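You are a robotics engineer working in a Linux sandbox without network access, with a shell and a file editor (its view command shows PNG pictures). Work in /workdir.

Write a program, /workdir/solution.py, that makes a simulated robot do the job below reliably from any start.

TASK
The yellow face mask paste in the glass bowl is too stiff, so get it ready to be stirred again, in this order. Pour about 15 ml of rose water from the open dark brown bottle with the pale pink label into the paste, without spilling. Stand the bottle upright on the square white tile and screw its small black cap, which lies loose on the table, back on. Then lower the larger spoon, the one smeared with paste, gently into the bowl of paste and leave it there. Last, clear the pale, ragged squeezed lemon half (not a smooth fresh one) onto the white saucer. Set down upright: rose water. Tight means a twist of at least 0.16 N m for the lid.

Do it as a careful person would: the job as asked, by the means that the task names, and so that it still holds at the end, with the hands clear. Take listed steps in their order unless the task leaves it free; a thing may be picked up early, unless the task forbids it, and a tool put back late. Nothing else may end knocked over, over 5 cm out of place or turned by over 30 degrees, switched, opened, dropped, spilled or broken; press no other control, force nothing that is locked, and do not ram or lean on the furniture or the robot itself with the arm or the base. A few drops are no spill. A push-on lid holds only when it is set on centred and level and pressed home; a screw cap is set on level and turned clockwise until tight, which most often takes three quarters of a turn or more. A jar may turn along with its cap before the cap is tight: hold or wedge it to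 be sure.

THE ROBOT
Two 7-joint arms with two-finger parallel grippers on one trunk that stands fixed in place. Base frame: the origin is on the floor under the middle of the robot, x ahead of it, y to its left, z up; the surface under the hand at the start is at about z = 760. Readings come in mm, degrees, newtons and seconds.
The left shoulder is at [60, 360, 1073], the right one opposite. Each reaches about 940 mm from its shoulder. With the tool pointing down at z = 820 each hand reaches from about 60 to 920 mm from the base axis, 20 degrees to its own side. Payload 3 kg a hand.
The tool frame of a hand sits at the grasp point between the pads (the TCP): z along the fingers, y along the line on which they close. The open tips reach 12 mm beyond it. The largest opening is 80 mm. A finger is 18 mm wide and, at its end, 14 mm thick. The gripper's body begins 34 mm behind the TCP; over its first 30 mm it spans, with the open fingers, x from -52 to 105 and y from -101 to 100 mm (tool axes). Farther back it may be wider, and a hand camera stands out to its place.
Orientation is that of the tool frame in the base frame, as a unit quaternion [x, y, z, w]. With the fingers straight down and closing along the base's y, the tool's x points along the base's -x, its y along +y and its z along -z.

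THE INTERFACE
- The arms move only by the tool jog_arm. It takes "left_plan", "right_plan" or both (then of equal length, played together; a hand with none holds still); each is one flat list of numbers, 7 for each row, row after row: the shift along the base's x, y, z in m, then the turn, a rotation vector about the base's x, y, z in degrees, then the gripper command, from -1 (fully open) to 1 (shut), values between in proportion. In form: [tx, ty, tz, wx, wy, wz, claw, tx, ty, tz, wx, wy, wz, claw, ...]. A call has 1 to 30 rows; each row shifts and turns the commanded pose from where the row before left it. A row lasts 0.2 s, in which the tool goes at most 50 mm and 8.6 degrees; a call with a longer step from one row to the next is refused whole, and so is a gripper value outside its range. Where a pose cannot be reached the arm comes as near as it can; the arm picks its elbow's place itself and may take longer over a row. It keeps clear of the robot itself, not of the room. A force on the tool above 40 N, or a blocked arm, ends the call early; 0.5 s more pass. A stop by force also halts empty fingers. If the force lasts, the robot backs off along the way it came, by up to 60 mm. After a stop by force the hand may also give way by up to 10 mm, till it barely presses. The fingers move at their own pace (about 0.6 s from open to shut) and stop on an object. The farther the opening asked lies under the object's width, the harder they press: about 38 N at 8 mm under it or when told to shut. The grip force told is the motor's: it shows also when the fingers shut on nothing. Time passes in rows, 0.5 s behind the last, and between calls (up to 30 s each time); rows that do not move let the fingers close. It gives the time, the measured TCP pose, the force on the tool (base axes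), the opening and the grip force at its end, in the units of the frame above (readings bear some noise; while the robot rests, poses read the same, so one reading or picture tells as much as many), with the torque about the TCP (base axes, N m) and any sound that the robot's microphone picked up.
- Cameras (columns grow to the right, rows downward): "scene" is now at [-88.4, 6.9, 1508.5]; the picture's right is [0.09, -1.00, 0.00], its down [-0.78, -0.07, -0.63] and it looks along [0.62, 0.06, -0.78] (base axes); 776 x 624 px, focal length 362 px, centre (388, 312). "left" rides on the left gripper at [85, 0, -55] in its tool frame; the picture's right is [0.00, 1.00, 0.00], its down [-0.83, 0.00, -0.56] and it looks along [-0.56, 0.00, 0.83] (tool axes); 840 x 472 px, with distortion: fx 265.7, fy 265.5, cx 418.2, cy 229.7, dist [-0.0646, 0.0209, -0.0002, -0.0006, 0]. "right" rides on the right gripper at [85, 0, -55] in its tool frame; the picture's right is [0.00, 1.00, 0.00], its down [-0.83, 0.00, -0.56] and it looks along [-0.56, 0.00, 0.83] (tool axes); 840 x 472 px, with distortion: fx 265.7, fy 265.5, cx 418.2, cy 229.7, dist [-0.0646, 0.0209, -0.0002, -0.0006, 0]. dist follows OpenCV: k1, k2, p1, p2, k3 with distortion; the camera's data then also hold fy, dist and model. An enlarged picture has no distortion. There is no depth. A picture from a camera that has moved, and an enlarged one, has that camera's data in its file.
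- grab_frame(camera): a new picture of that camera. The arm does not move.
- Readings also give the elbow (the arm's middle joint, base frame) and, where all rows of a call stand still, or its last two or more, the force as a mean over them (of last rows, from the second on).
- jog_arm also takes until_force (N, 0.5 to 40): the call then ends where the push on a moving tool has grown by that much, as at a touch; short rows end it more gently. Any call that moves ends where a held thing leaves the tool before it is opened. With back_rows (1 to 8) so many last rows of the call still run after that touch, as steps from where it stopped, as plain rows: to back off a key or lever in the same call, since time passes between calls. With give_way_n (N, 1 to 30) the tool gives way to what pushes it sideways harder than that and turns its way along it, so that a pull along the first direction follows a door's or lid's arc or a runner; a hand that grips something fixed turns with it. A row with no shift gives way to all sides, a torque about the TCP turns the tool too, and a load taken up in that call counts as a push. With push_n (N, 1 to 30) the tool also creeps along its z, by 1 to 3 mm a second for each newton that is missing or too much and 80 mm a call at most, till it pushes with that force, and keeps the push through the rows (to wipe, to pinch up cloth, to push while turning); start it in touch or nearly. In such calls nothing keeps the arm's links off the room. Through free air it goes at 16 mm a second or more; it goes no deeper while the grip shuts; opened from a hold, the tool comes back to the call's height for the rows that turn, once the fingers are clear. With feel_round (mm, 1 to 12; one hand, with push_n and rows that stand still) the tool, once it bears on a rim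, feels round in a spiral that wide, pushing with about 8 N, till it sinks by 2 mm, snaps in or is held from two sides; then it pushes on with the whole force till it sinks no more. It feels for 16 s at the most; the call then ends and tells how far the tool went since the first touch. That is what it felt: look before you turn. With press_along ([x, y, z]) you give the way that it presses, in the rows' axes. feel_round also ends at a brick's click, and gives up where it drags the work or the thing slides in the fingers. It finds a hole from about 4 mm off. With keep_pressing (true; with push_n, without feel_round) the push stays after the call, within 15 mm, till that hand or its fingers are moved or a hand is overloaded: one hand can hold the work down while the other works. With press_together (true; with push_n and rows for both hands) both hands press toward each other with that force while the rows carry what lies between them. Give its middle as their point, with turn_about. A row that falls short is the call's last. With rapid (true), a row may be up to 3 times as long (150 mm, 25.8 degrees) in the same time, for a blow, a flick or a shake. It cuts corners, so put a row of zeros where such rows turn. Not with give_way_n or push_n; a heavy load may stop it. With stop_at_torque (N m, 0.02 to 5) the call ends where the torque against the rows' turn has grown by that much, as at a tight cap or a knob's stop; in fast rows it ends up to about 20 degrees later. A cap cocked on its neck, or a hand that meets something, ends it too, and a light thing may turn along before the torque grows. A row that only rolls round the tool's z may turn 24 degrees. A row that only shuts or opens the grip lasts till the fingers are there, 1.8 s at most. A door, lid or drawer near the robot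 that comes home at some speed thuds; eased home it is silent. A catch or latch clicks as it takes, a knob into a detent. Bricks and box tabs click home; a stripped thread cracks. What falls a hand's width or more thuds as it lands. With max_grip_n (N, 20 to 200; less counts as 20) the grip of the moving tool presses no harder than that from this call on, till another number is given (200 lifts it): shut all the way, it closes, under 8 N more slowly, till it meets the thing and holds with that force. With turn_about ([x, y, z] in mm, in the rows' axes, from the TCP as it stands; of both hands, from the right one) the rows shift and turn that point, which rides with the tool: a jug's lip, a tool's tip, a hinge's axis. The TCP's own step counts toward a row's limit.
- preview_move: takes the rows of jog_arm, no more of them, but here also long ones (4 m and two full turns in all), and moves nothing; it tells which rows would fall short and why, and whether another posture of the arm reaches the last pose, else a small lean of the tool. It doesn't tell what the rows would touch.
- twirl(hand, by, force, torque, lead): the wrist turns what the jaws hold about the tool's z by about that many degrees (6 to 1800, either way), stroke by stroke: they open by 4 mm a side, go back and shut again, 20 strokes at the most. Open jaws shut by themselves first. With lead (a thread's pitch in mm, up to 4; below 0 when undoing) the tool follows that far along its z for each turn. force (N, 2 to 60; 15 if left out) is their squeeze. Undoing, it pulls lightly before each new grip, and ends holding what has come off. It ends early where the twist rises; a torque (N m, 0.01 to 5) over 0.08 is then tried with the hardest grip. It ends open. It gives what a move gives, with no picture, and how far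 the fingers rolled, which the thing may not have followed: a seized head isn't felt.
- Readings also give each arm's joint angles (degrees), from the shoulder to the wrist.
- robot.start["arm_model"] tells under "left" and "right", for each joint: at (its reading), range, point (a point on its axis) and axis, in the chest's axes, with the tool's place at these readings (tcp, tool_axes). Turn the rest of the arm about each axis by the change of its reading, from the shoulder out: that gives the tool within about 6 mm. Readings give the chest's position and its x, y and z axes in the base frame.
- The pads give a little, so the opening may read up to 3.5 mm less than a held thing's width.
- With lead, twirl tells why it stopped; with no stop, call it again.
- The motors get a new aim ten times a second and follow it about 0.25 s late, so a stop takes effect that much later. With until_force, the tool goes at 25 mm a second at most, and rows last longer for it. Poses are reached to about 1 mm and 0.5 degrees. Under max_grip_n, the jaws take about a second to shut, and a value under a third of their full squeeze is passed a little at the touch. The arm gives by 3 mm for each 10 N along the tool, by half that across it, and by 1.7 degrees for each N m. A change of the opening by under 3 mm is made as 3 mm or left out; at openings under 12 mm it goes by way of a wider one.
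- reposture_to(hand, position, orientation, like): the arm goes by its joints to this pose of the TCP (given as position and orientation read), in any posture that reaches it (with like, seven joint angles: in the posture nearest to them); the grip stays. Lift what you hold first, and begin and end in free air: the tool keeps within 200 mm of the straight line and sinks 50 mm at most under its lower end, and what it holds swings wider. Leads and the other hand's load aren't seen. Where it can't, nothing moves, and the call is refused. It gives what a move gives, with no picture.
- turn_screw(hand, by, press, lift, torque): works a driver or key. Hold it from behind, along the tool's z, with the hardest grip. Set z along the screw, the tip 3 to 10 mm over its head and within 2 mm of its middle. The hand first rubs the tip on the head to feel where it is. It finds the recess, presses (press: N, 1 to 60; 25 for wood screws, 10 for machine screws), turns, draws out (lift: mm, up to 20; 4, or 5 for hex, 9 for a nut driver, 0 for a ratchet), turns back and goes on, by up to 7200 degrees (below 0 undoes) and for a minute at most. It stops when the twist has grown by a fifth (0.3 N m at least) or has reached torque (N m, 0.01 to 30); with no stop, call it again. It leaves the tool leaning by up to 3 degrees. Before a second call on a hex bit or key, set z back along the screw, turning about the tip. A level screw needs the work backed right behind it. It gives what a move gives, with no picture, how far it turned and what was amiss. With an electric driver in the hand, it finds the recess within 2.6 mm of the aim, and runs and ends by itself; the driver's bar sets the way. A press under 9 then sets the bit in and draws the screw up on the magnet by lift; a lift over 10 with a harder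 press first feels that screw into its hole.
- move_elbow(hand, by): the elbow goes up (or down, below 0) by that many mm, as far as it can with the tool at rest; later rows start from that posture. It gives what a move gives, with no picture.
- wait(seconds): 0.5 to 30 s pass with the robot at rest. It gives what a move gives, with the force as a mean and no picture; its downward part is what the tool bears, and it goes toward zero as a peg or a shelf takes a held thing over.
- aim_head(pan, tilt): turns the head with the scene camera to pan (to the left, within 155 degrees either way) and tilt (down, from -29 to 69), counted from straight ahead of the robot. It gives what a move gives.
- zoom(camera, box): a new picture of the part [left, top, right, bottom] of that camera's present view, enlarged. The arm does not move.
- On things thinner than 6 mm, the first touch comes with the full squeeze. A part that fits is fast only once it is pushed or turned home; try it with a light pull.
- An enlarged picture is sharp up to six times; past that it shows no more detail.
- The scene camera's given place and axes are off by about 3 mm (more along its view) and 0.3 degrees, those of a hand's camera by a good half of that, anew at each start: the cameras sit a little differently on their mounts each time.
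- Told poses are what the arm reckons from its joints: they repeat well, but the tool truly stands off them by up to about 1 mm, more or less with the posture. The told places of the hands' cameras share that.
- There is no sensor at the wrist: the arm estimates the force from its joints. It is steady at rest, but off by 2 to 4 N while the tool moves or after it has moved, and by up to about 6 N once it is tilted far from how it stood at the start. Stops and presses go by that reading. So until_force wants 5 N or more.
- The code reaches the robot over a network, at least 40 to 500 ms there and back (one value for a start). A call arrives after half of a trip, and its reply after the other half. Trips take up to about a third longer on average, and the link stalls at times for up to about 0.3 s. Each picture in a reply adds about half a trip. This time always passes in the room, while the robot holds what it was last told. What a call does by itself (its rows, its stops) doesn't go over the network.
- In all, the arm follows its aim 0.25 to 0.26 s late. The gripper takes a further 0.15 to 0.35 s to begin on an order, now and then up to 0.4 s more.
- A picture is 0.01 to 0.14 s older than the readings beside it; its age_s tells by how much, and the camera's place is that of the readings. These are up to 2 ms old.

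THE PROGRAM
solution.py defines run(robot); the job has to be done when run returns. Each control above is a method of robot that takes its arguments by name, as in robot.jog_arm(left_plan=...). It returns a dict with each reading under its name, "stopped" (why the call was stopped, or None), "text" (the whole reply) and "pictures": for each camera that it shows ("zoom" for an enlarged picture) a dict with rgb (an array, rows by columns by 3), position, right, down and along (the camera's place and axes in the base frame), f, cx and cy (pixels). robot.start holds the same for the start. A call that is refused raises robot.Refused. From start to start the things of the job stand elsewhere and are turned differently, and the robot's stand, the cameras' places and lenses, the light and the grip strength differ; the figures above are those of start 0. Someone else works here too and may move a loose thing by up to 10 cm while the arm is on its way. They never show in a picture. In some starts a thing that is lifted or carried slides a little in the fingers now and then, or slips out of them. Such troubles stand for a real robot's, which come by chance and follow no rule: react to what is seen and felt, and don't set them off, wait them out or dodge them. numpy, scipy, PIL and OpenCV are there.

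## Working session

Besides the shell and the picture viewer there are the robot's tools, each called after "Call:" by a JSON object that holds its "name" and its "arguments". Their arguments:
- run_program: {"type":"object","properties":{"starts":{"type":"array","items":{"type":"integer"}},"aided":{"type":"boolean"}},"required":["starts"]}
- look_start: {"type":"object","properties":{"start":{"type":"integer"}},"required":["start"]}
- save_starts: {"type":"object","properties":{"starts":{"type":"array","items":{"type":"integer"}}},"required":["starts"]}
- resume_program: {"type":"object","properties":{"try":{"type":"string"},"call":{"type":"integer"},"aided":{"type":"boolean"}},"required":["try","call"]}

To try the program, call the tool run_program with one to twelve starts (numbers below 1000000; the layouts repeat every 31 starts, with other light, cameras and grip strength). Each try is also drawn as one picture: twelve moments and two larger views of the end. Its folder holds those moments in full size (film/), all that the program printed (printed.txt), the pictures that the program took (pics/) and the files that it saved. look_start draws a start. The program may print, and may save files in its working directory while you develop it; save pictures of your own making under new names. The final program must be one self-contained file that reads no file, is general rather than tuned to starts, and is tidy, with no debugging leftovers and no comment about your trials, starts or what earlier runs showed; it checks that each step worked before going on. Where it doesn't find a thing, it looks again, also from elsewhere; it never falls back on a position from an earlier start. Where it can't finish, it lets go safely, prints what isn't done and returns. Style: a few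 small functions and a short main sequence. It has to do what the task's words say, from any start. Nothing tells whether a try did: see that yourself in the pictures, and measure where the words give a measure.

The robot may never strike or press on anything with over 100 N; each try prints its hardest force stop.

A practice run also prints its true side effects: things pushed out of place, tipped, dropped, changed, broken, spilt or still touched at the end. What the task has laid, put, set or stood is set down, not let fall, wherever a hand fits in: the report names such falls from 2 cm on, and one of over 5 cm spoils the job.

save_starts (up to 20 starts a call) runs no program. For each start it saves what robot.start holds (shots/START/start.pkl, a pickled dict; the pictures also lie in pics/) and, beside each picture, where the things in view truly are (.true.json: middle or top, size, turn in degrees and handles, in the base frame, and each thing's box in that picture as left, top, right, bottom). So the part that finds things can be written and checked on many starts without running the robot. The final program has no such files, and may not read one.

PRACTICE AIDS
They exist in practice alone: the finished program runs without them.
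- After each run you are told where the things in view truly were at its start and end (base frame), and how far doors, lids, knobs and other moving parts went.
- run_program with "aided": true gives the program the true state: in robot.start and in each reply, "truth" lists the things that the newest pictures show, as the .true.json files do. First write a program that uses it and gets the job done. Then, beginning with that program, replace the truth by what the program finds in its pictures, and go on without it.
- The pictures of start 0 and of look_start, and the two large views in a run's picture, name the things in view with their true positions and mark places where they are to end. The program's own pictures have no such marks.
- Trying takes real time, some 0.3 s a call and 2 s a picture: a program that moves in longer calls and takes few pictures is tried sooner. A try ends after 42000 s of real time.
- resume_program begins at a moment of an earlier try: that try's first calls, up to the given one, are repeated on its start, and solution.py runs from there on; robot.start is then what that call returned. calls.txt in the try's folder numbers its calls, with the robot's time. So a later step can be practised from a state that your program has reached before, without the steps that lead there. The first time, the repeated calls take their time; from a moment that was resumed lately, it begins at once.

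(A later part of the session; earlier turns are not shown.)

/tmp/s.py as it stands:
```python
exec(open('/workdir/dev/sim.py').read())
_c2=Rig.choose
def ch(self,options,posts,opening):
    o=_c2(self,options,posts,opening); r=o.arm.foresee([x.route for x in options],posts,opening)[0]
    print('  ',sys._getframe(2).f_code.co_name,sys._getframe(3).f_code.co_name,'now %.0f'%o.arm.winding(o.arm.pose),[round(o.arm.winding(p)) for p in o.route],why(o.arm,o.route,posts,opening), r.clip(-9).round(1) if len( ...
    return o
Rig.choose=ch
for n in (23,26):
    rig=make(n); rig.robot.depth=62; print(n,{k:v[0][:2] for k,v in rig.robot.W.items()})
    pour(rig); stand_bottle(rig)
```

```bash
cd /workdir && ls && wc -l src/* && cat src/d_steps.py
```

```text
__pycache__
build.sh
dev
log.txt
m1.png
m2.png
m3.png
pics
runs
shots
solution.py
src
src_026
src_035
src_036
src_038
src_039
src_040
start0
  295 src/a_motion.py
  312 src/b_vision.py
  175 src/c_rig.py
  539 src/d_steps.py
 1321 total


Grip = namedtuple('Grip', 'looks opening force narrowest widest')
GRIPS = {
    'bottle': Grip(2, 80, 35, 38, 47),
    'cap': Grip(2, 60, 25, 28, 36),
    'spoon': Grip(1, 40, 25, 5, 14),
    'lemon': Grip(2, 80, 20, 25, 66),
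}


def lift(rig, arm, name, height):
    """Grips and raises a thing, and remembers where it can be put back."""
    arm.shut(GRIPS[name])
    arm.load = Load(name, rig.seen.pop(name), arm.pose, arm.width)
    arm.move(shifted(arm.pose, height * UP), speed=10)


def reach(rig, name, options):
    """Brings open jaws round a thing by the best of the options for its sight. Their routes have the hold as their third pose."""
    def plan(sight):
        option = rig.choose(list(options(sight)), rig.posts(name), grip.opening)
        option.arm.opening = grip.opening
        return option._replace(route=option.route[:3])

    grip = GRIPS[name]
    arm, rest = approach(rig, name, plan, grip.looks)
    arm.move(*rest, speed=10)
    return arm


def pick(rig, name, options):
    arm = reach(rig, name, options)
    if name == 'spoon':  # moved along itself, it would still lie between the jaws
        rig.confirm(name, arm.side)
    lift(rig, arm, name, 60)
    return arm


def put_back(arm):
    origin = arm.load.origin
    if np.linalg.norm(arm.pose[0] - origin[0]) > 70:
        arm.go(shifted(origin, 60 * UP))
    arm.touch_down(origin)


def release(arm, gap):
    """Opens the jaws by gap and backs out along the fingers."""
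    arm.open_to(arm.width + gap)
    arm.move(backed(arm.pose, 75), speed=15)


def let_go(arm):
    """Puts back what the hand still carries, and draws the hand clear."""
    arm.rest()
    if arm.load and arm.width > arm.load.width / 2:
        put_back(arm)
    if arm.pose[0][2] < SAFE - 30:
        release(arm, 24)
    arm.open_to(OPEN)


# ---------------------------------------------------------------- rose water

YAWS = np.arange(50, 410, 10)
DOSE = 15000 / (np.pi * 19.25 ** 2)
MOUTH = np.array([-2.5, 0, 53]) @ aim(0, 22)
RIM, CAP_TOP = (11.5, 13.55), (16.2,)


def find_ring(rig, guess, radii, cue=no_cue):
    """Where a level ring just under the right hand's camera is."""
    centre, score = fit(rig.zoom('right', guess, radii[-1] + 14), guess, np.outer(radii, CIRCLE), 10, 0.15, 1.25, cue)
    if score < 0.35:
        raise Trouble('the top of the bottle is not where it should be')
    return centre


def find_mouth(rig):
    guess = rig.right.pose[0] + rig.right.pose[1] @ MOUTH
    if 'cap' in rig.loose:
        return find_ring(rig, guess, RIM, rim_cue)
    return find_ring(rig, guess + 5 * UP, CAP_TOP) - 5 * UP


def gripping(rig, yaw):
    """The right hand's poses on its way to the standing bottle."""
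    hold = at(rig.seen['bottle'].place, rig.floors['bottle'] + 103) - aim(yaw, 22) @ MOUTH, aim(yaw, 22)
    return [shifted(backed(hold, 80), 110 * UP), backed(hold, 80), hold]


def note_bottle(rig):
    """Sees where the bottle stands between the open jaws, on the table or on the tile."""
    mouth = find_mouth(rig)
    rig.floors['bottle'] = TABLE + (THINGS['tile'].height if mouth[2] > TABLE + 107 else 0)
    rig.seen['bottle'] = Sight(at(mouth, rig.floors['bottle']), 0, 1)


def centre_on_bottle(rig):
    note_bottle(rig)
    rig.right.move(gripping(rig, bearing(rig.right.pose[1][:, 2]))[-1], speed=4)


def reach_bottle(rig, sequels):
    """Brings the right hand to the bottle; sequels pair each allowed yaw with an option for what is to follow."""
    def options(_):
        for yaw, (arm, sequel, cost) in sequels:
            route = gripping(rig, yaw)
            yield Option(arm, [*route, raised(route[-1]), *sequel], cost)

    reach(rig, 'bottle', options)
    centre_on_bottle(rig)


def held_mouth(rig):
    """Where the mouth of the upright bottle is in the tool's frame."""
    position, rotation = rig.right.pose
    mouth = (find_mouth(rig) - position) @ rotation
    if np.linalg.norm(mouth - MOUTH) > 4:
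        raise Trouble('the bottle does not sit right in the fingers')
    return mouth


def lift_bottle(rig):
    """Grips the bottle and raises it bit by bit, making sure that it comes along."""
    lift(rig, rig.right, 'bottle', 14)
    for _ in range(2):
        held_mouth(rig)
        rig.right.move(shifted(rig.right.pose, 14 * UP), speed=10)
    return held_mouth(rig)


def peeking(place, yaw):
    """The pose from which the hand's camera sees a place past the bottle, which leans too little to run."""
    return at(place - 60 * heading(yaw), TABLE + 150), aim(yaw, 67)


def pouring(bowl, yaw, roll, mouth, angle):
    """The hand's pose with the bottle tilted by angle, its lip over the paste and its side clear of the rim."""
    cos, sin, toward = *heading(angle)[:2], yaw - roll
    lip = bowl - 18 * heading(toward) + (60 + abs(roll) / 4 + (39 * cos + 8) / sin) * UP
    rotation = tip(toward, angle) @ aim(yaw, 22)
    return lip - tip(toward, angle) @ heading(toward) * 11.5 - rotation @ mouth, rotation


def pourings(rig, mouth, angle, now):
    """Ways to pour for each yaw and roll of the hand: a look, the tilt and the way back to upright."""
    bowl, options = rig.seen['bowl'].place, []
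    for yaw, roll in product(YAWS, range(-60, 61, 20)):
        leaning, low, brim, tilted = (pouring(bowl, yaw, roll, mouth, a) for a in (45, 58, angle - 8, angle))
        look, high = peeking(bowl, yaw), shifted(leaning, 35 * UP)
        route = [look, high, low, brim, tilted, low, high, (look[0], aim(yaw, 22))]
        options.append(Option(rig.right, route, abs(roll) / 150 + abs(yaw - now) / 400))
    return options


def reach_to_pour(rig):
    """Brings the hand to the bottle from a side from which the wrist can go on to pour."""
    survey(rig, 'bottle', 'bowl', 'tile')
    routes = [option.route for option in pourings(rig, MOUTH, 86, 0)]
    ratings, sequels = rig.right.foresee(routes, rig.posts('bottle'), 42)[0], []
    for yaw in YAWS:
        options = pourings(rig, MOUTH, 86, yaw)
        sequels += [(yaw, options[i]) for i in np.argsort([option.cost for option in options] - ratings)[:8]]
    reach_bottle(rig, sequels)


def water_depth(rig):
    """How deep the settled water stands under the mouth of the upright bottle, standing or held."""
    rig.call('wait', seconds=4)
    arm, mouth = rig.right, find_mouth(rig)
    axes = arm.pose[1] @ arm.load.origin[1].T if arm.load else np.eye(3)
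    depth = liquid_depth(reframed(rig.zoom('right', mouth, 14), mouth, axes))
    if np.isnan(depth):
        raise Trouble('the level of the rose water is not to be seen')
    return depth


def draining(depth):
    """The tilt at which the bottle runs down to that depth."""
    return 56.9 + depth / 2.6


def tilt_bottle(rig, mouth, angle):
    """Tilts the bottle over the bowl until the flow has ended, and brings it upright again."""
    def plan(_):
        return rig.choose(pourings(rig, mouth, angle, rig.right.winding(rig.right.pose)), rig.posts(), 42)

    arm, (high, low, brim, tilted, *back) = approach(rig, 'bowl', plan, 1)
    arm.move(high, low, speed=12, swing=3)
    try:
        rig.confirm('bowl', 'right')
        arm.move(brim, speed=12, swing=3)
        arm.move(tilted, swing=0.8)
        rig.call('wait', seconds=5)
    finally:
        arm.move(*back, speed=12, swing=4)


def pour(rig):
    """Pours in portions; after each, the level in the bottle tells how far to tilt it for the next."""
    reach_to_pour(rig)
    depth = water_depth(rig)
    rig.goal_depth = rig.goal_depth or depth + DOSE
    mouth = lift_bottle(rig)
    offset, bias = depth - water_depth(rig), 0
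    for count in range(1, 8):
        lacking = rig.goal_depth - depth
        if lacking < 1.5:
            return
        angle = draining(depth + (0.7 if lacking > 8 else 1) * lacking) + bias
        tilt_bottle(rig, mouth, angle)
        before, depth, mouth = mouth, water_depth(rig) + offset, held_mouth(rig)
        surprise = angle - bias - draining(depth)
        if abs(surprise) > 1 and np.linalg.norm(mouth - before) > 1:
            raise Trouble('the bottle has turned in the fingers, so that its level reads wrongly')
        bias = min(bias + 0.6 * surprise, count / 2)
    raise Trouble('too little rose water has run out')


def stand_bottle(rig):
    def plan(sight):
        now, options = rig.right.winding(rig.right.pose), []
        for yaw in YAWS:
            pose = sight.place + 110 * UP - aim(yaw, 22) @ mouth, aim(yaw, 22)
            route = [peeking(sight.place, yaw), shifted(pose, 60 * UP), pose, backed(pose, 75)]
            options.append(Option(rig.right, route, abs(yaw - now) / 400))
        return rig.choose(options, rig.posts('tile'), OPEN)

    if not rig.right.load:
        reach_to_pour(rig)
        lift_bottle(rig)
    mouth = held_mouth(rig)
    arm, (above, standing, _) = approach(rig, 'tile', plan, 1)
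    arm.move(above, speed=15, swing=5)
    arm.touch_down(standing)
    arm.open_to(OPEN)
    note_bottle(rig)
    release(arm, 0)
    arm.move(shifted(arm.pose, 70 * UP))
    if apart(rig.locate('tile', 'right').place, rig.seen['bottle'].place) > 22:
        raise Trouble('the bottle does not stand on the middle of the tile')
    rig.settle('tile')


# ---------------------------------------------------------------- cap

SKEWS = np.arange(-50, 51, 10)


def upright_cap(rig):
    if rig.seen['cap'].tilt:
        raise Blocked('the cap does not lie with its opening down')
    return rig.seen['cap']


def cap_taking(sight, yaw, pitch=40):
    hold = sight.place + 17 * UP, aim(yaw, pitch)
    return [shifted(backed(hold, 110), 70 * UP), backed(hold, 60), hold]


def capping(mouth, yaw):
    """The left hand's poses: beside the mouth, over it, at both ends of a stroke, and away."""
    over, end = (mouth + 27 * UP, aim(yaw, 40)), (mouth, aim(yaw - 20, 40))
    return [shifted(over, -80 * heading(yaw)), over, (mouth, aim(yaw + 20, 40)), end, backed(end, 75)]


def hold_bottle(rig):
    """Grips the standing bottle from a side that leaves the left hand a way to the neck and the loose cap; tells where the mouth is."""
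    arm, mouth, posts = rig.left, at(rig.seen['bottle'].place, rig.floors['bottle'] + 103), rig.posts('bottle')
    to_bottle, postures = rig.right.foresee([gripping(rig, yaw) for yaw in YAWS], posts, OPEN)
    to_neck = [arm.foresee([capping(mouth, yaw + 180 + skew) for yaw in YAWS], posts, 44, postures)[0] - abs(skew) / 200 for skew in SKEWS]
    ratings = np.minimum(to_bottle, np.max(to_neck, 0))
    if 'cap' in rig.loose:
        to_cap = [arm.foresee([cap_taking(upright_cap(rig), yaw)] * len(YAWS), rig.posts('cap'), 60, postures)[0] for yaw in YAWS[::2]]
        ratings = np.minimum(ratings, np.max(to_cap, 0))
    costs = 1 - ratings + abs(YAWS - 110) / 600
    reach_bottle(rig, [(yaw, Option(rig.right, [], cost)) for yaw, rating, cost in zip(YAWS, ratings, costs) if rating > -0.3])
    rig.right.shut(GRIPS['bottle'])
    position, rotation = rig.right.pose
    return position + rotation @ held_mouth(rig)


def take_cap(rig, cappings):
    """Picks the cap up with the left hand, turned if possible as it will be at the neck, so that the way there is short and level."""
    def options(_):
        for yaw, ((arm, route, cost), rating) in product(YAWS, zip(cappings, ratings)):
            taking = cap_taking(upright_cap(rig), yaw)
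            turn = abs(arm.winding(taking[-1]) - arm.winding(route[0]))
            carrying = arm.way(route[0], taking[-1]) + [shifted(pose, 30 * UP) for pose in route[2:4]]
            yield Option(arm, taking + carrying, cost - rating + turn / 400)

    ratings, _ = rig.left.foresee([option.route for option in cappings], rig.posts('bottle'), 44)
    pick(rig, 'cap', options)


def press_cap(rig, mouth, top):
    """Presses the centred cap down, feeling round if it catches; tells whether it has gone over the neck."""
    for feeling in ({}, {'feel_round': 3}):
        rig.left.rest(12, push_n=7, press_along=[0, 0, -1], **feeling)
        rig.left.rest(3, push_n=1, press_along=[0, 0, -1])
        if find_ring(rig, rig.left.pose[0] + top, CAP_TOP)[2] - mouth[2] < 13:
            return True
    return False


def set_cap_on(rig, mouth, over):
    """Centres the cap over the neck as the holding hand's camera shows it, and sets it on so that it stays when let go."""
    arm = rig.left
    for _ in range(4):
        arm.move(over, shifted(over, -7 * UP), speed=7)
        top = find_ring(rig, mouth + 23 * UP, CAP_TOP) - arm.pose[0]
        arm.move((mouth + 22 * UP - top, over[1]), speed=3)
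        if press_cap(rig, mouth, top):
            load = arm.load
            arm.open_to(44)
            arm.ease_up(2)
            seat = find_ring(rig, mouth + 9 * UP, CAP_TOP)
            if apart(seat, mouth) < 3:
                return
            arm.move((seat - 3 * UP, over[1]), speed=3)
            arm.shut(GRIPS['cap'])
            arm.load = load
        arm.ease_up(over[0][2] - arm.pose[0][2])
    raise Trouble('the cap does not go onto the neck')


def stroke(rig, start, angle):
    """Grips the cap, turns it clockwise and lets go; tells the twist that both hands bore at the end."""
    def twist():
        return (rig.left.read('torque')[2] - rig.right.read('torque')[2]) / 2

    arm = rig.left
    arm.move(start)
    arm.shut(GRIPS['cap'])
    arm.play(arm.rows([turned(shifted(start, -angle / 90 * UP), spin(UP, -angle), start[0])], 5, 4.5))
    loaded = twist()
    arm.open_to(44)
    return loaded - twist()


def cap_bottle(rig):
    """Sets the cap on, unless an earlier try has left it there, and turns it until two strokes in a row meet a firm twist."""
    survey(rig, *(name for name in ('bottle', 'cap') if name in rig.loose))
    mouth = hold_bottle(rig)
    arm, facing = rig.left, bearing(-rig.right.pose[1][:, 2])
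    cappings = [Option(arm, capping(mouth, facing + skew), abs(skew) / 120) for skew in SKEWS]
    take_cap(rig, cappings) if 'cap' in rig.loose else arm.open_to(44)
    beside, over, start, *_ = rig.choose(cappings, rig.posts('bottle'), 44).route
    arm.go(beside)
    arm.move(over, speed=7)
    if arm.load:
        set_cap_on(rig, mouth, over)
        rig.settle('cap')
        rig.kinds['bottle'] = CAPPED_BOTTLE
    firm = 0
    for count in range(16):
        twist = stroke(rig, shifted(start, (1 - 0.5 * min(count, 6)) * UP), 15 if firm else 40)
        firm = firm + 1 if twist > 0.25 else 0
        if firm == 2:
            break
    release(arm, 10)
    top = find_ring(rig, mouth + 4 * UP, CAP_TOP)
    release(rig.right, 40)
    if firm < 2 or top[2] - mouth[2] > 5.5:
        raise Trouble('the cap has not come tight')
    rig.settle('bottle')


# ---------------------------------------------------------------- spoon and lemon

SPOON_GRIP = np.array([-35.0, 0.0, 8.0])


def spoon_rest(bowl, yaw):
    """The pose of the spoon's middle when it rests in the bowl, its head toward yaw and its handle on the rim."""
    return bowl + 46 * UP - 49 * heading(yaw), tip(yaw, 26) @ spin(UP, yaw)


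def spoon_layings(rig, arm, grasp, step):
    """Ways to see the bowl beside the held spoon and lower it in, at a cost where its handle would be in the way of the lemon."""
    bowl, later = rig.seen['bowl'].place, rig.posts_of('lemon') + rig.posts_of('saucer')
    for yaw in range(-180, 180, step):
        middle, axes = spoon_rest(bowl, yaw)
        pose = middle + axes @ SPOON_GRIP, axes @ grasp
        side = np.sign((bowl - arm.points[0]) @ pose[1][:, 1])
        look = raised((bowl - pose[1] @ (0, 80 * side, 210), pose[1]))
        crowding = sum(max(0, 1.5 - apart(bowl - 120 * heading(yaw), post) / 90) for post in later)
        yield Option(arm, [look, shifted(pose, 100 * UP), pose, backed(pose, 75), look], crowding)


def check_spoon(rig, arm, grasp):
    """Makes sure that the handle rises out of the bowl, and notes it as an obstacle."""
    middle, axes = spoon_rest(rig.locate('bowl', arm.side).place, bearing(arm.pose[1] @ grasp[0]))
    picture = reframed(rig.zoom(arm.side, middle, 100, 40), middle, axes)
    if search(picture, HANDLE, np.zeros(3), 25, HANDLE.grain, range(-30, 31, 2)).score < HANDLE.least:
        raise Trouble('the spoon does not lie in the bowl')
    rig.fixed += [(x, y, 18, z + 12) for x, y, z in middle - np.outer((15, 45, 75), axes[:, 0])]


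def spoon_takings(sight):
    axes = spin(UP, sight.yaw)
    for pitch, flip in product((45, 52, 60, 80, 100, 115), (0, 180)):
        hold = sight.place + axes @ (SPOON_GRIP + (-61, 0, 7)), axes @ aim(0, pitch) @ spin(UP, flip)
        yield [backed(shifted(hold, 30 * axes[:, 0]), 125), shifted(hold, 40 * UP), hold], abs(pitch - 75) / 150


def lay_spoon(rig):
    def options(sight):
        for arm, (taking, cost) in product(rig.arms, spoon_takings(sight)):
            for _, route, crowding in spoon_layings(rig, arm, spin(UP, -sight.yaw) @ taking[-1][1], 20):
                yield Option(arm, taking + arm.way(route[0], taking[-1]) + route[1:-1], cost + crowding)

    survey(rig, 'spoon', 'bowl')
    rig.left.go(shifted(rig.left.home, (-80, 220, 30)))
    arm = pick(rig, 'spoon', options)
    grasp = spin(UP, -arm.load.sight.yaw) @ arm.load.origin[1]
    _, (above, resting, _, look) = approach(rig, 'bowl', lambda _: rig.choose(list(spoon_layings(rig, arm, grasp, 10)), rig.posts(), 26), 1)
    arm.move(above, shifted(resting, 25 * UP), speed=15)
    arm.move(resting, speed=4)
    release(arm, 17)
    arm.move(look)
    check_spoon(rig, arm, grasp)
    rig.settle('spoon')


STANCES = [aim(yaw, pitch) for yaw in range(-180, 180, 15) for pitch in (48, 55, 65, 80)]


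def lemon_takings(sight, upward=-UP):
    """The upward direction in the tool's frame tells the preferred pitch."""
    for rotation in STANCES:
        hold = sight.place + 17 * UP, rotation
        yield [backed(hold, 140), backed(hold, 60), hold], np.linalg.norm(rotation[2] - upward)


def lemon_laying(rig, arms, upward):
    """The best way to set the lemon on the saucer; one at the end of the arm's reach takes it on its near half."""
    options = []
    for arm, rotation, short in product(arms, STANCES, (20, 40)):
        pose = at(rig.seen['saucer'].place - short * rotation[:, 2], TABLE + 22), rotation
        route = [backed(pose, 110), shifted(pose, 40 * UP), pose, backed(pose, 75)]
        options.append(Option(arm, route, np.linalg.norm(rotation[2] - upward) + short / 40))
    return rig.choose(options, rig.posts('lemon', 'saucer'), 66)


def clear_lemon(rig):
    def options(sight):
        arm, (laying, *_), _ = lemon_laying(rig, rig.arms, aim(0, 80)[2])
        return [Option(arm, taking + arm.way(laying, taking[-1]), cost) for taking, cost in lemon_takings(sight, laying[1][2])]

    survey(rig, 'lemon', 'saucer')
    arm = pick(rig, 'lemon', options)
    _, (above, resting, _) = approach(rig, 'saucer', lambda _: lemon_laying(rig, [arm], arm.load.origin[1][2]), 1)
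    arm.move(above, speed=15)
    arm.touch_down(resting)
    release(arm, 16)
    lemon = rig.inspect('lemon', arm.side, resting[0])
    if lemon.score < 0.4 or apart(lemon.place, rig.locate('saucer', arm.side).place) > 40:
        raise Trouble('the lemon does not lie on the saucer')


# ---------------------------------------------------------------- things that lie awkwardly

def righting(sight, rotation):
    """By how much the hand that holds a fallen cap has to pitch, as far as it can, to tip the opening downward."""
    pitch = np.degrees(np.arctan2(-rotation[2, 2], rotation[2, 0]))
    forward = rotation[:, 0] @ heading(sight.yaw) > 0 if sight.tilt == 90 else pitch < 80
    return (116 if forward else 42) - pitch if sight.tilt else 0


def cap_takings(sight):
    for yaw, pitch in product((sight.yaw, sight.yaw + 180) if sight.tilt == 90 else YAWS[::2], (42, 55, 80, 103, 116)):
        yield cap_taking(sight, yaw, pitch), pitch / 1000 - abs(righting(sight, aim(yaw, pitch))) / 30


def relay(rig, name):
    """Lays a thing on a free spot that both hands reach, pointing ahead; a fallen cap is tipped over on the way."""
    survey(rig, name)
    takings = {'cap': cap_takings, 'spoon': spoon_takings, 'lemon': lemon_takings}[name]
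    arm = pick(rig, name, lambda sight: [Option(arm, *taking) for arm, taking in product(rig.arms, takings(sight))])
    _, sight, (position, rotation), _ = arm.load
    hold, posts, options = (position, spin(rotation[:, 1], -righting(sight, rotation)) @ rotation), rig.posts(), []
    for x, y, turn in product(range(500, 701, 50), range(-150, 151, 50), range(0, 360, 30)):
        laid = sight._replace(place=np.array([x, y, TABLE]), yaw=sight.yaw + turn)
        gap = min(apart(own, post) - own[2] - post[2] for own, post in product(footprint(name, laid), posts))
        if gap > 15:
            pose = turned(shifted(hold, laid.place - sight.place), spin(UP, turn), laid.place)
            ahead = laid.yaw if name == 'spoon' else bearing(pose[1][:, 2])
            cost = abs(wrapped(ahead)) / 180 + apart(pose[0], (550, 0)) / 500 - min(gap, 80) / 80
            options.append(Option(arm, [shifted(pose, 40 * UP), pose, backed(pose, 75)], cost))
    above, pose, _ = rig.choose(options, posts, GRIPS[name].opening).route
    arm.go(above)
    arm.touch_down(shifted(pose, 2 * UP))
    release(arm, 20)


# ---------------------------------------------------------------- the job

Step = namedtuple('Step', 'name action movable')
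STEPS = [
    Step('pour the rose water', pour, None),
    Step('stand the bottle on the tile', stand_bottle, None),
    Step('screw the cap on', cap_bottle, 'cap'),
    Step('lay the spoon in the bowl', lay_spoon, 'spoon'),
    Step('clear the lemon onto the saucer', clear_lemon, 'lemon'),
]


def clear_hands(rig):
    for action, arm in product((let_go, let_go, Arm.go_home), rig.arms):
        try:
            action(arm)
        except (Trouble, rig.robot.Refused) as trouble:
            print(f'While clearing the hands: {trouble}')


def attempt(rig, step):
    """Tries a step up to eight times. After a failure the hands are cleared, and a thing that could not be got at is laid anew."""
    awkward = None
    for _ in range(8):
        try:
            if awkward:
                relay(rig, awkward)
            step.action(rig)
            return True
        except (Trouble, rig.robot.Refused) as trouble:
            print(f'Trying to {step.name}: {trouble}')
            awkward = step.movable if isinstance(trouble, Blocked) else None
            clear_hands(rig)
    return False


def run(robot):
    rig, remaining = Rig(robot), list(STEPS)
    while remaining and attempt(rig, remaining[0]):
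        del remaining[0]
    clear_hands(rig)
    print('Not done: ' + '; '.join(step.name for step in remaining) if remaining else 'Done.')
```

```bash
cd /workdir && cat dev/s5.py | head -120; cat dev/all.sh; cat dev/u12.py; cat dev/edit.py
```

```text
exec(open('/workdir/dev/sim.py').read())
seed = int(sys.argv[2]) if len(sys.argv) > 2 else 0
for n in map(int, sys.argv[1].split(',')) if len(sys.argv) > 1 and sys.argv[1] != 'all' else range(31):
    rig = make(n); rig.robot.depth = 62; W = rig.robot.W; moved = ''
    if seed:
        rng = np.random.default_rng(seed * 100 + n)
        for name in rng.choice(['bottle', 'bowl', 'tile', 'spoon', 'lemon', 'saucer', 'cap'], 3, replace=False):
            for _ in range(50):
                p = W[name][0] + rng.uniform(40, 100) * heading(rng.uniform(0, 360))
                mine = [p - b * heading(W[name][1]) for b in (range(0, 150, 20) if name == 'spoon' else [0])]
                rest = [(q - b * heading(y), THINGS[k].radius) for k, (q, y) in W.items() if k != name for b in (range(0, 150, 20) if k == 'spoon' else [0])] + [(c, c[2]) for c in rig.robot.clutter]
                if all(apart(m, q) > r + THINGS[name].radius + 35 for m in mine for q, r in rest) and 300 < p[0] < 900 and np.hypot(*p[:2]) < max(920, np.hypot(*W[name][0][:2])): W[name][0] = p; moved += ' %s%s' % (name, p[:2].round()); break
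    for s in STEPS:
        if not attempt(rig, s): rig.robot.log.append('!!FAILED')
    short = [l.replace('lay_spoon.', 'S').replace('clear_lemon.', 'L').replace('plan_', '').replace('reach_bottle.plan', 'gb').replace('tilt_bottle.plan', 'tilt').replace('stand_bottle.plan', 'stand').replace('take_cap.plan', 'cap').replace('<lambda>', 'lay') for l in rig.robot.log if not l.endswith('1.00') and not l.endswith('0.99')]
    print(n, *short, moved, flush=True)
#!/bin/bash
cd /workdir; export OMP_NUM_THREADS=1 OPENBLAS_NUM_THREADS=1
python dev/s5.py 0,1,2,3,4,5,6,7,8,9,10,11,12,13,14,15 $1 > /tmp/a.txt 2>&1 &
python dev/s5.py 16,17,18,19,20,21,22,23,24,25,26,27,28,29,30 $1 > /tmp/b.txt 2>&1; wait; cat /tmp/a.txt /tmp/b.txt
exec(open('/workdir/dev/sim.py').read())
for n in (4,28):
    rig=make(n); W=rig.robot.W
    for a in rig.arms: a.go_home()
    for k,(p,y) in W.items():
        if k in ('saucer','lemon','bowl','empty bowl'): rig.seen[k]=Sight(p+(16,5,0),y,1)
    rig.fixed=rig.robot.clutter; print(n,W['saucer'][0])
    for pitch in (38,42,48,55):
      for back in (20,35,50):
        O=[]
        for yaw in range(-30,31,15):
            R=aim(yaw,pitch); pose=at(rig.seen['saucer'].place-back*R[:,2],TABLE+22),R; O.append([backed(pose,110),shifted(pose,40*UP),pose,backed(pose,75)])
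        r=rig.left.foresee(O,rig.posts('lemon','saucer'),66)[0]; print('  ',pitch,back,round(r.max(),2),why(rig.left,O[r.argmax()],rig.posts('lemon','saucer'),66)[:3])
A, B, C, D = ('/workdir/src/%s.py' % n for n in ('a_motion', 'b_vision', 'c_rig', 'd_steps'))
def sub(path, old, new):
    s = open(path).read(); assert s.count(old) == 1, (path, old, s.count(old)); open(path, 'w').write(s.replace(old, new))
def swap(path, a, b, new):
    s = open(path).read(); i = s.index(a); j = s.index(b, i) if b else len(s); open(path, 'w').write(s[:i] + new + s[j:])
```

```bash
cd /workdir && cat src/c_rig.py; cat src/a_motion.py
```

```text
# ---------------------------------------------------------------- robot and table

Option = namedtuple('Option', 'arm route cost', defaults=[0])


def footprint(name, sight):
    """Posts (x, y, radius, top) that cover a thing."""
    stations, kind = np.arange(0, 150, 20) if name == 'spoon' else [0], THINGS[name]
    return [(*(sight.place - back * heading(sight.yaw))[:2], kind.radius, sight.place[2] + kind.height) for back in stations]


class Rig:
    """The robot with its latest readings, and what it has seen on the table."""

    def __init__(self, robot):
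        self.robot, self.state, self.frames = robot, dict(robot.start), {}
        self.arms = self.left, self.right = Arm(self, 'left'), Arm(self, 'right')
        self.loose, self.seen, self.fixed, self.doubted = list(THINGS), {}, [], []
        self.kinds, self.floors, self.goal_depth = dict(THINGS), dict.fromkeys(THINGS, TABLE), None

    def call(self, control, **arguments):
        reply = getattr(self.robot, control)(**arguments)
        self.state.update(reply)
        if 'camera' not in arguments:
            self.frames = {}
        return reply

    def photo(self, camera, box=None):
        """A new picture, or the enlarged part of one, with a hand camera's place put right."""
        reply = self.call('zoom', camera=camera, box=box) if box else self.call('grab_frame', camera=camera)
        picture = reply['pictures']['zoom' if box else camera]
        if camera == 'scene':
            return picture
        arm = getattr(self, camera)
        return dict(picture, position=picture['position'] + arm.pose[1] @ arm.camera_error)

    def frame(self, camera):
        """A camera's whole picture, taken since the last move."""
        if camera not in self.frames:
            self.frames[camera] = self.photo(camera)
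        return self.frames[camera]

    def zoom(self, camera, centre, radius, height=0):
        """An enlarged picture of an upright cylinder, as far as the camera sees it."""
        whole = self.frame(camera)
        ring = centre + radius * np.array([heading(yaw) for yaw in range(0, 360, 15)])
        pixels = project(whole, np.vstack([ring, ring + height * UP])).clip(0, whole['rgb'].shape[1::-1])
        box = [int(v) for v in (*pixels.min(0), *pixels.max(0))]
        return dict(self.photo(camera, box) if np.ptp(pixels, axis=0).min() > 12 else whole, whole=whole)

    def inspect(self, name, camera, place):
        """A close look for a thing at a place."""
        kind, place = self.kinds[name], at(place, self.floors[name])
        picture = self.zoom(camera, place, kind.extent + 30, kind.height)
        return detect_cap(picture, place) if name == 'cap' else detect(picture, kind, place, 25)

    def lookalikes(self, name, eye):
        """Posts over what could be taken for a thing: the paste in the bowl, or the bottle's neck as it appears against the table."""
        if name == 'cap' and 'bottle' in self.seen:
            foot = self.seen['bottle'].place
            return [(*(foot + (foot - eye) * z / max(eye[2] - foot[2] - z, 1))[:2], 26, 0) for z in range(0, 101, 10)]
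        return self.posts_of('bowl') if name in ('lemon', 'spoon', 'empty bowl') else []

    def scan(self, name, camera, centre, reach, picture=None):
        """Looks over an area, then closely at its likeliest spots: the thing's sight, or None."""
        kind, best = self.kinds[name], None
        picture = picture or self.zoom(camera, centre, reach + kind.extent, kind.height)
        taken = self.lookalikes(name, picture['position'])
        for _ in range(4):
            guess = detect(picture, kind, at(centre, self.floors[name]), reach, taken)
            sight = self.inspect(name, camera, guess.place) if guess.score > 0.1 else guess
            if sight.score > (best.score if best else kind.least):
                best = sight
            if sight.score > kind.least + 0.18:
                break
            taken.append((*guess.place[:2], max(kind.radius, 30), 0))
        return best

    def locate(self, name, camera):
        """Sees a thing again: where it was, even if half hidden, or as far off as someone may have put it."""
        place, yaw, _, tilt = self.seen.pop(name)
        sight = self.inspect(name, camera, place)
        if sight.score < THINGS[name].least * (0.55 if apart(sight.place, place) < 4 else 1):
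            sight = self.scan(name, camera, place, 130)
        if not sight:
            raise Trouble(f'the {name} is no longer to be seen where it was')
        if tilt == sight.tilt == 90:  # from above, the two ends of a lying cap look alike
            sight = sight._replace(yaw=yaw + wrapped(2 * (sight.yaw - yaw)) / 2)
        self.seen[name] = sight
        return sight

    def confirm(self, name, camera):
        """Makes sure at the last moment that a thing's outline is still in its place, unless the hand has proved to hide it there."""
        kind, (place, yaw, *_) = THINGS[name]._replace(cue=no_cue), self.seen[name]
        sight = search(self.zoom(camera, place, kind.extent + 25, kind.height), kind, place, 25, 1, [yaw])
        if (sight.score < 0.33 or apart(sight.place, place) > 10) and all(apart(place, old) > 5 for old in self.doubted):
            self.doubted.append(place)
            raise Trouble(f'the {name} seems to have been moved')

    def posts_of(self, name):
        return footprint(name, self.seen[name]) if name in self.seen else []

    def posts(self, *but):
        return self.fixed + [post for name in self.seen if name not in but for post in self.posts_of(name)]

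    def settle(self, name):
        """From now on this thing is only an obstacle."""
        self.fixed += self.posts_of(name)
        self.seen.pop(name, None)
        self.loose.remove(name)

    def choose(self, options, posts, opening):
        """The option with the most room, less its cost, that the robot's own preview confirms."""
        rated = []
        for arm in {option.arm for option in options}:
            own = [option for option in options if option.arm is arm]
            rated += zip(arm.foresee([option.route for option in own], posts, opening)[0], own)
        rated.sort(key=lambda pair: pair[1].cost - pair[0] if pair[0] > 0.2 else 2 - pair[0])
        for rating, option in rated[:15]:
            if rating > -0.3 and option.arm.reaches(option.route):
                return option
        raise Blocked('there is no free way for the hand')


def survey(rig, *needed):
    """Finds the loose things from the head; the hands' cameras then search the table for needed ones that it misses."""
    for arm in rig.arms:
        arm.go_home()
    rig.call('aim_head', pan=0, tilt=48)
    picture = rig.zoom('scene', MIDDLE, 480)
    for name in rig.loose:
        sight = rig.scan(name, 'scene', MIDDLE, 560, picture)
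        if sight and not (name in rig.seen and apart(sight.place, rig.seen[name].place) < 35):
            rig.seen[name] = sight
    if not rig.fixed:
        rig.fixed = obstacles([rig.frame(camera) for camera in ('scene', 'left', 'right')], rig.posts())
    for name in needed:
        if name not in rig.seen:
            rig.seen[name] = hunt(rig, name)


def hunt(rig, name):
    """Searches the table part by part, each from above with the nearer hand's camera."""
    for x, y in ((-180, -100), (-180, 100), (120, -100), (120, 100), (0, -300), (0, 300)):
        arm, place = rig.left if y > 0 else rig.right, MIDDLE + (x, y, 0)
        yaws = bearing(arm.home[0] - place) + np.arange(-45, 46, 15)
        lookouts = [Option(arm, [(at(place + 200 * heading(yaw), TABLE + 300), aim(yaw, 90))]) for yaw in yaws]
        arm.go(rig.choose(lookouts, rig.posts(), OPEN).route[0], speed=45, swing=8)
        sight = rig.scan(name, arm.side, place, 220)
        arm.go_home()
        if sight:
            return sight
    raise Trouble(f'the {name} is nowhere to be seen')


def approach(rig, name, plan, looks):
    """Follows a plan's route for its first poses, looking at the thing from each and planning anew if it has been moved.

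    Tells the arm and the rest of the route, fitted to the last look.
    """
    for _ in range(4):
        arm, route, _ = plan(rig.seen[name])
        for i in range(looks):
            arm.move(route[i], speed=20) if i else arm.go(route[0])
            before, now = rig.seen[name], rig.locate(name, arm.side)
            turn = wrapped(now.yaw - before.yaw) if name == 'spoon' or now.tilt == 90 else 0
            if apart(before.place, now.place) > (15 if i else 30) or abs(turn) > 12 or now.tilt != before.tilt:
                arm.move(*route[:i][::-1], raised(route[0]), speed=20)
                break
            route = [turned(shifted(pose, now.place - before.place), spin(UP, turn), now.place) for pose in route]
        else:
            return arm, route[looks:]
    raise Trouble(f'the {name} does not stay put')
"""Pours rose water into the paste, caps the bottle on the tile, lays the spoon in the bowl and clears the lemon.

Lengths are in mm and angles in degrees, in the base frame. A pose is (position, rotation matrix).
"""
from collections import namedtuple
from itertools import product

import cv2
import numpy as np
from scipy import ndimage
from scipy.spatial.transform import Rotation

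TABLE = 760.0
UP = np.array([0.0, 0.0, 1.0])
MIDDLE = np.array([640.0, 0.0, TABLE])
SAFE = TABLE + 200
OPEN = 80.0


class Trouble(Exception):
    """A step cannot be finished."""


class Blocked(Trouble):
    """No hand has a free way to do what is asked."""


# ---------------------------------------------------------------- geometry

def unit(v):
    return v / np.linalg.norm(v)


def heading(yaw):
    return np.array([np.cos(np.radians(yaw)), np.sin(np.radians(yaw)), 0.0])


def bearing(v):
    return np.degrees(np.arctan2(v[1], v[0]))


def wrapped(angle):
    return (angle + 180) % 360 - 180


def at(point, z):
    return np.array([point[0], point[1], z], float)


def apart(a, b):
    return float(np.hypot(a[0] - b[0], a[1] - b[1]))


def spin(axis, angle):
    return Rotation.from_rotvec(np.asarray(axis) * angle, degrees=True).as_matrix()


def tip(yaw, angle):
    """The turn that leans an upright thing toward yaw."""
    return spin(heading(yaw + 90), angle)


def aim(yaw, pitch):
    """Fingers toward yaw and pitched down, jaws level, the camera on the upper side."""
    return tip(yaw, pitch) @ np.column_stack([UP, heading(yaw - 90), heading(yaw)])


def shifted(pose, shift):
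    return pose[0] + shift, pose[1]


def backed(pose, distance):
    return shifted(pose, -distance * pose[1][:, 2])


def turned(pose, rotation, pivot):
    return pivot + rotation @ (pose[0] - pivot), rotation @ pose[1]


def raised(pose):
    return at(pose[0], max(pose[0][2], SAFE)), pose[1]


def difference(a, b):
    """The shift and the turn that lead from one pose to another."""
    return b[0] - a[0], Rotation.from_matrix(b[1] @ a[1].T).as_rotvec(degrees=True)


def balls(radius, *corners, step=20):
    """Spheres (x, y, z, radius) along the line between two corners."""
    a, b = np.array(corners[0], float), np.array(corners[-1], float)
    return [(*p, radius) for p in np.linspace(a, b, int(np.linalg.norm(b - a) / step) + 1)]


HAND = np.array(balls(19, (0, -84, -52), (0, 84, -52), step=14) + balls(25, (0, -76, -80), (0, 76, -80))
                + balls(22, (-36, 0, -64)) + balls(22, (93, 0, -66)) + balls(14, (35, 0, -92), (60, 0, -84))
                + balls(22, (0, -70, -125), (0, 70, -125), step=35) + balls(47, (0, 0, -140), (0, 0, -230), step=45))


def fingers(opening, with_bottle):
    pairs = [(0, s * (opening / 2 + y), z, r) for s in (1, -1) for y, z, r in ((7, 2, 10), (9, -11, 11), (14, -24, 13))]
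    return np.array(pairs + [(-30, 0, 12, 20) if with_bottle else pairs[0]])


# ---------------------------------------------------------------- arms

Load = namedtuple('Load', 'name sight origin width')


class Arm:
    """Moves one arm, and foresees with its joint model where the links would go."""

    def __init__(self, rig, side):
        start = rig.robot.start
        model, chest, axes = start['arm_model'][side], np.array(start['chest position']), np.array(start['chest axes'])
        self.rig, self.side, self.opening, self.load = rig, side, OPEN, None
        self.zero, self.limits = np.radians(model['at']), np.radians(model['range'])
        self.points, self.axes = np.array(model['point']) @ axes + chest, np.array(model['axis']) @ axes
        self.axes /= np.linalg.norm(self.axes, axis=1, keepdims=True)
        self.tool = np.array(model['tcp']) @ axes + chest, (np.array(model['tool_axes']) @ axes).T
        self.sign = 1 if side == 'left' else -1
        self.home, self.posture = (np.array([400.0, 440.0 * self.sign, 1120.0]), aim(180 - 25 * self.sign, 90)), None
        self.camera_error = mounting_error(reframed(start['pictures'][side], *self.pose))

    def read(self, name):
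        return np.array(self.rig.state[f'{self.side}_{name}'], float)

    @property
    def pose(self):
        return self.read('position'), Rotation.from_quat(self.read('orientation')).as_matrix()

    @property
    def joints(self):
        return np.radians(self.read('joint angles'))

    @property
    def width(self):
        return float(self.read('width'))

    @property
    def other(self):
        return self.rig.left if self is self.rig.right else self.rig.right

    @property
    def has_bottle(self):
        return self.load is not None and self.load.name == 'bottle'

    def rows(self, route, speed, swing):
        """Rows that go straight from pose to pose, by at most speed mm and swing degrees each."""
        rows = []
        for shift, turn in map(difference, [self.pose, *route], route):
            count = int(max(np.linalg.norm(shift) / speed, np.linalg.norm(turn) / swing)) + 1
            rows += [[*shift / count / 1000, *turn / count, 1 - 2 * self.opening / OPEN]] * count
        return rows

    def play(self, rows, control='jog_arm', **options):
        return self.rig.call(control, **{self.side + '_plan': np.ravel(rows).tolist()}, **options)

    def move(self, *route, speed=35, swing=7):
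        """Goes along a route and makes sure of the arrival."""
        rows = self.rows(route, speed, swing)
        for i in range(0, len(rows), 30):
            if self.play(rows[i:i + 30])['stopped']:
                raise Trouble(f'the {self.side} arm has {self.rig.state["stopped"]}')
        shift, turn = difference(self.pose, route[-1])
        if np.linalg.norm(shift) > 6 or np.linalg.norm(turn) > 4:
            raise Trouble(f'the {self.side} hand fell short of its aim')

    def go(self, pose, **pace):
        self.move(*self.way(pose), **pace)

    def go_home(self):
        """Moves out of the scene camera's view, and into a posture that leaves all joints room."""
        if np.linalg.norm(self.pose[0] - self.home[0]) > 5:
            self.move(raised(self.pose))
            if self.posture is None or self.load or self.foresee([[self.home]], self.rig.posts(), self.width, self.other.posture)[0] > 0.2:
                self.go(self.home, speed=45, swing=8)
        if self.posture is None:
            self.posture = self.joints
        if not self.load and (np.abs(self.joints - self.posture).max() > 0.6 or np.linalg.norm(self.pose[0] - self.home[0]) > 20):
            self.rig.call('reposture_to', hand=self.side, position=self.home[0].tolist(),
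                          orientation=Rotation.from_matrix(self.home[1]).as_quat().tolist(), like=np.degrees(self.posture).tolist())

    def touch_down(self, pose):
        """Lowers the hand slowly to a pose just under it, and stops where it bears on something."""
        for _ in range(2):
            self.play(self.rows([shifted(pose, -3 * UP)], 3, 2)[:30], until_force=5)
            if self.pose[0][2] < pose[0][2] + 3:
                return

    def ease_up(self, height):
        """Rises without a check of the arrival: a press leaves the arm's aim beside the hand, which catches up on its next move."""
        self.play(self.rows([shifted(self.pose, height * UP)], 5, 1))

    def rest(self, rows=1, **options):
        return self.play(self.rows([self.pose], 1, 1) * rows, **options)

    def open_to(self, opening):
        self.opening, self.load = min(opening, OPEN), None
        self.rest()

    def shut(self, grip):
        """Closes the jaws on a thing of known width."""
        before, self.opening = self.opening, 0.0
        self.rest(max_grip_n=grip.force)
        if not grip.narrowest < self.width < grip.widest:
            self.open_to(before)
            raise Trouble(f'the {self.side} hand has missed its grip')

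    def winding(self, pose):
        """The hand's turn about the vertical, counted on the side that the wrist can turn to."""
        m = pose[1] @ aim(0, 90).T
        middle = bearing(pose[0] - self.points[0]) + 180 - 33 * self.sign
        return middle + wrapped(bearing([m[0, 0] + m[1, 1], m[1, 0] - m[0, 1]]) - middle)

    def way(self, goal, start=None):
        """Poses that lead over everything on the table to a goal. A wide turn is made at middle reach with the fingers down."""
        a, b = raised(start or self.pose), raised(goal)
        yaws = np.linspace(self.winding(a), self.winding(b), 3)
        if self.has_bottle or np.ptp(yaws) < 45:
            return [a, a, b, b, b, goal]
        spots = np.linspace(a[0], b[0], 5)[1:4]
        outward = (spots - self.points[0]) * (1, 1, 0)
        reach = np.linalg.norm(outward, axis=1, keepdims=True)
        spots += outward * (reach.clip(380, 680) / reach - 1)
        return [a, *((spot, aim(yaw, 90)) for spot, yaw in zip(spots, yaws)), b, goal]

    def forward(self, q):
        """Tool position, tool axes, joint points and joint axes for each row of joint angles."""
        turns = Rotation.from_rotvec(((q - self.zero)[..., None] * self.axes).reshape(-1, 3)).as_matrix().reshape(-1, 7, 3, 3)
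        rot, shift, points, axes = np.tile(np.eye(3), (len(q), 1, 1)), np.zeros((len(q), 3)), [], []
        for i in range(7):
            points.append(rot @ self.points[i] + shift)
            axes.append(rot @ self.axes[i])
            rot = rot @ turns[:, i]
            shift = points[-1] - rot @ self.points[i]
        return rot @ self.tool[0] + shift, rot @ self.tool[1], np.stack(points, 1), np.stack(axes, 1)

    def solve(self, q, position, rotation):
        """Least-motion joint angles for nearby poses, and by how far each is missed."""
        for _ in range(4):
            p, r, points, axes = self.forward(q)
            error = np.hstack([(position - p) / 300, Rotation.from_matrix(rotation @ r.mT).as_rotvec()])
            jacobian = np.concatenate([np.cross(axes, p[:, None] - points) / 300, axes], 2)
            step = (jacobian @ np.linalg.solve(jacobian.mT @ jacobian + 1e-3 * np.eye(6), error[..., None]))[..., 0]
            q = np.clip(q + np.clip(step, -0.4, 0.4), *self.limits.T)
        return q, 300 * np.linalg.norm(error, axis=1)

    def body(self, q, opening):
        """Spheres that cover fingers, hand, wrist and forearm, for each row of joint angles."""
        p, r, points, _ = self.forward(q)
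        parts = np.vstack([fingers(opening, self.has_bottle), HAND])
        forearm = [points[:, 4] + (points[:, 3] - points[:, 4]) * k for k in np.linspace(0, 1, 7)]
        centres = np.concatenate([p[:, None] + parts[:, :3] @ r.mT, np.stack(forearm, 1)], 1)
        return centres, np.r_[parts[:, 3], np.full(7, 62.0)]

    def foresee(self, routes, posts, opening, partner=None):
        """Rates routes of equally many poses, and tells the joint angles at their ends.

        The rating is 1 with ample margin to joint limits, table, posts and the other arm (at the partner angles, if given),
        and below 0 if the route is blocked.
        """
        q = np.tile(self.joints, (len(routes), 1))
        p, r = self.forward(q)[:2]
        others, radii = self.other.body(np.atleast_2d(self.other.joints if partner is None else partner), self.other.width)
        rating, padded = np.ones(len(routes)), radii + 20 * (radii > 40)
        for poses in zip(*(self.way(route[0]) + route[1:] for route in routes)):
            shift = np.array([pose[0] for pose in poses]) - p
            turn = Rotation.from_matrix(np.array([pose[1] for pose in poses]) @ r.mT).as_rotvec()
            count = int(max(np.linalg.norm(shift, axis=1).max() / 50, np.linalg.norm(turn, axis=1).max() / 0.25)) + 1
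            for _ in range(count):
                p, r = p + shift / count, Rotation.from_rotvec(turn / count).as_matrix() @ r
                q, miss = self.solve(q, p, r)
                centres, radii = self.body(q, opening)
                free = np.minimum(q - self.limits[:, 0], self.limits[:, 1] - q).min(1)
                gaps = np.linalg.norm(centres[:, :, None] - others[:, None], axis=3) - padded - padded[:, None]
                rating = np.min([rating, np.degrees(np.minimum(free, q[:, 3] - 0.7)) / 20, 1.5 - miss / 2,
                                 room(centres, radii, posts) / 20, gaps.min((1, 2)) / 10], 0)
        return rating, q

    def reaches(self, route):
        rows = self.rows(self.way(route[0]) + route[1:], 1000, 170)
        return 'fall short' not in self.play(rows[:30], 'preview_move')['text']


def room(centres, radii, posts):
    """The least gap of each set of spheres to the table (fingers apart) and to posts (x, y, radius, top)."""
    gaps = np.where(np.arange(len(radii)) < 7, 99, 2 * (centres[..., 2] - radii - TABLE))
    x, y, radius, top = np.array([*posts, (0, 0, 0, 0)], np.float32).T
    low = centres[..., 2] - radii < top.max() + 20
    near, size = centres[low].astype(np.float32), np.broadcast_to(radii, low.shape)[low]
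    beside, above = np.hypot(near[:, :1] - x, near[:, 1:2] - y) - radius, near[:, 2:] - top
    distance = np.hypot(np.maximum(beside, 0), np.maximum(above, 0)) + np.minimum(np.maximum(beside, above), 0)
    gaps[low] = np.minimum(gaps[low], distance.min(1) - size)
    return gaps.min(1)
```

```bash
cd /workdir && sed -i 's/p+(16,5,0)/p+(22,-8,0)/' dev/u12.py && timeout 500 python dev/u12.py
```

```text
4 [949. 341. 760.]
   38 20 -0.99 (-1.01, 'miss', 4)
   38 35 0.44 (0.44, 'stretch', 3)
   38 50 0.73 (0.73, 'stretch', 3)
   42 20 -1.04 (-1.05, 'miss', 4)
   42 35 0.39 (0.39, 'stretch', 3)
   42 50 0.79 (0.79, 'stretch', 3)
   48 20 -1.58 (-0.58, 'stretch', 3)
   48 35 0.17 (0.17, 'stretch', 3)
   48 50 0.6 (0.6, 'stretch', 3)
   55 20 -3.67 (-0.68, 'stretch', 2)
   55 35 -0.62 (-0.62, 'stretch', 3)
   55 50 0.1 (0.1, 'stretch', 3)
28 [885.   9. 760.]
   38 20 -6.64 (-0.35, 'stretch', 2)
   38 35 -0.66 (-0.62, 'miss', 4)
   38 50 0.54 (0.54, 'stretch', 3)
   42 20 -2.38 (-2.38, 'miss', 3)
   42 35 -0.65 (-0.65, 'stretch', 3)
   42 50 0.46 (0.46, 'stretch', 3)
   48 20 -57.66 (-10.52, 'miss', 2)
   48 35 -0.63 (-0.63, 'stretch', 3)
   48 50 0.2 (0.2, 'stretch', 3)
   55 20 -55.95 (-55.47, 'miss', 2)
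   55 35 -4.4 (-0.47, 'stretch', 2)
   55 50 -5.88 (-0.55, 'stretch', 2)
```

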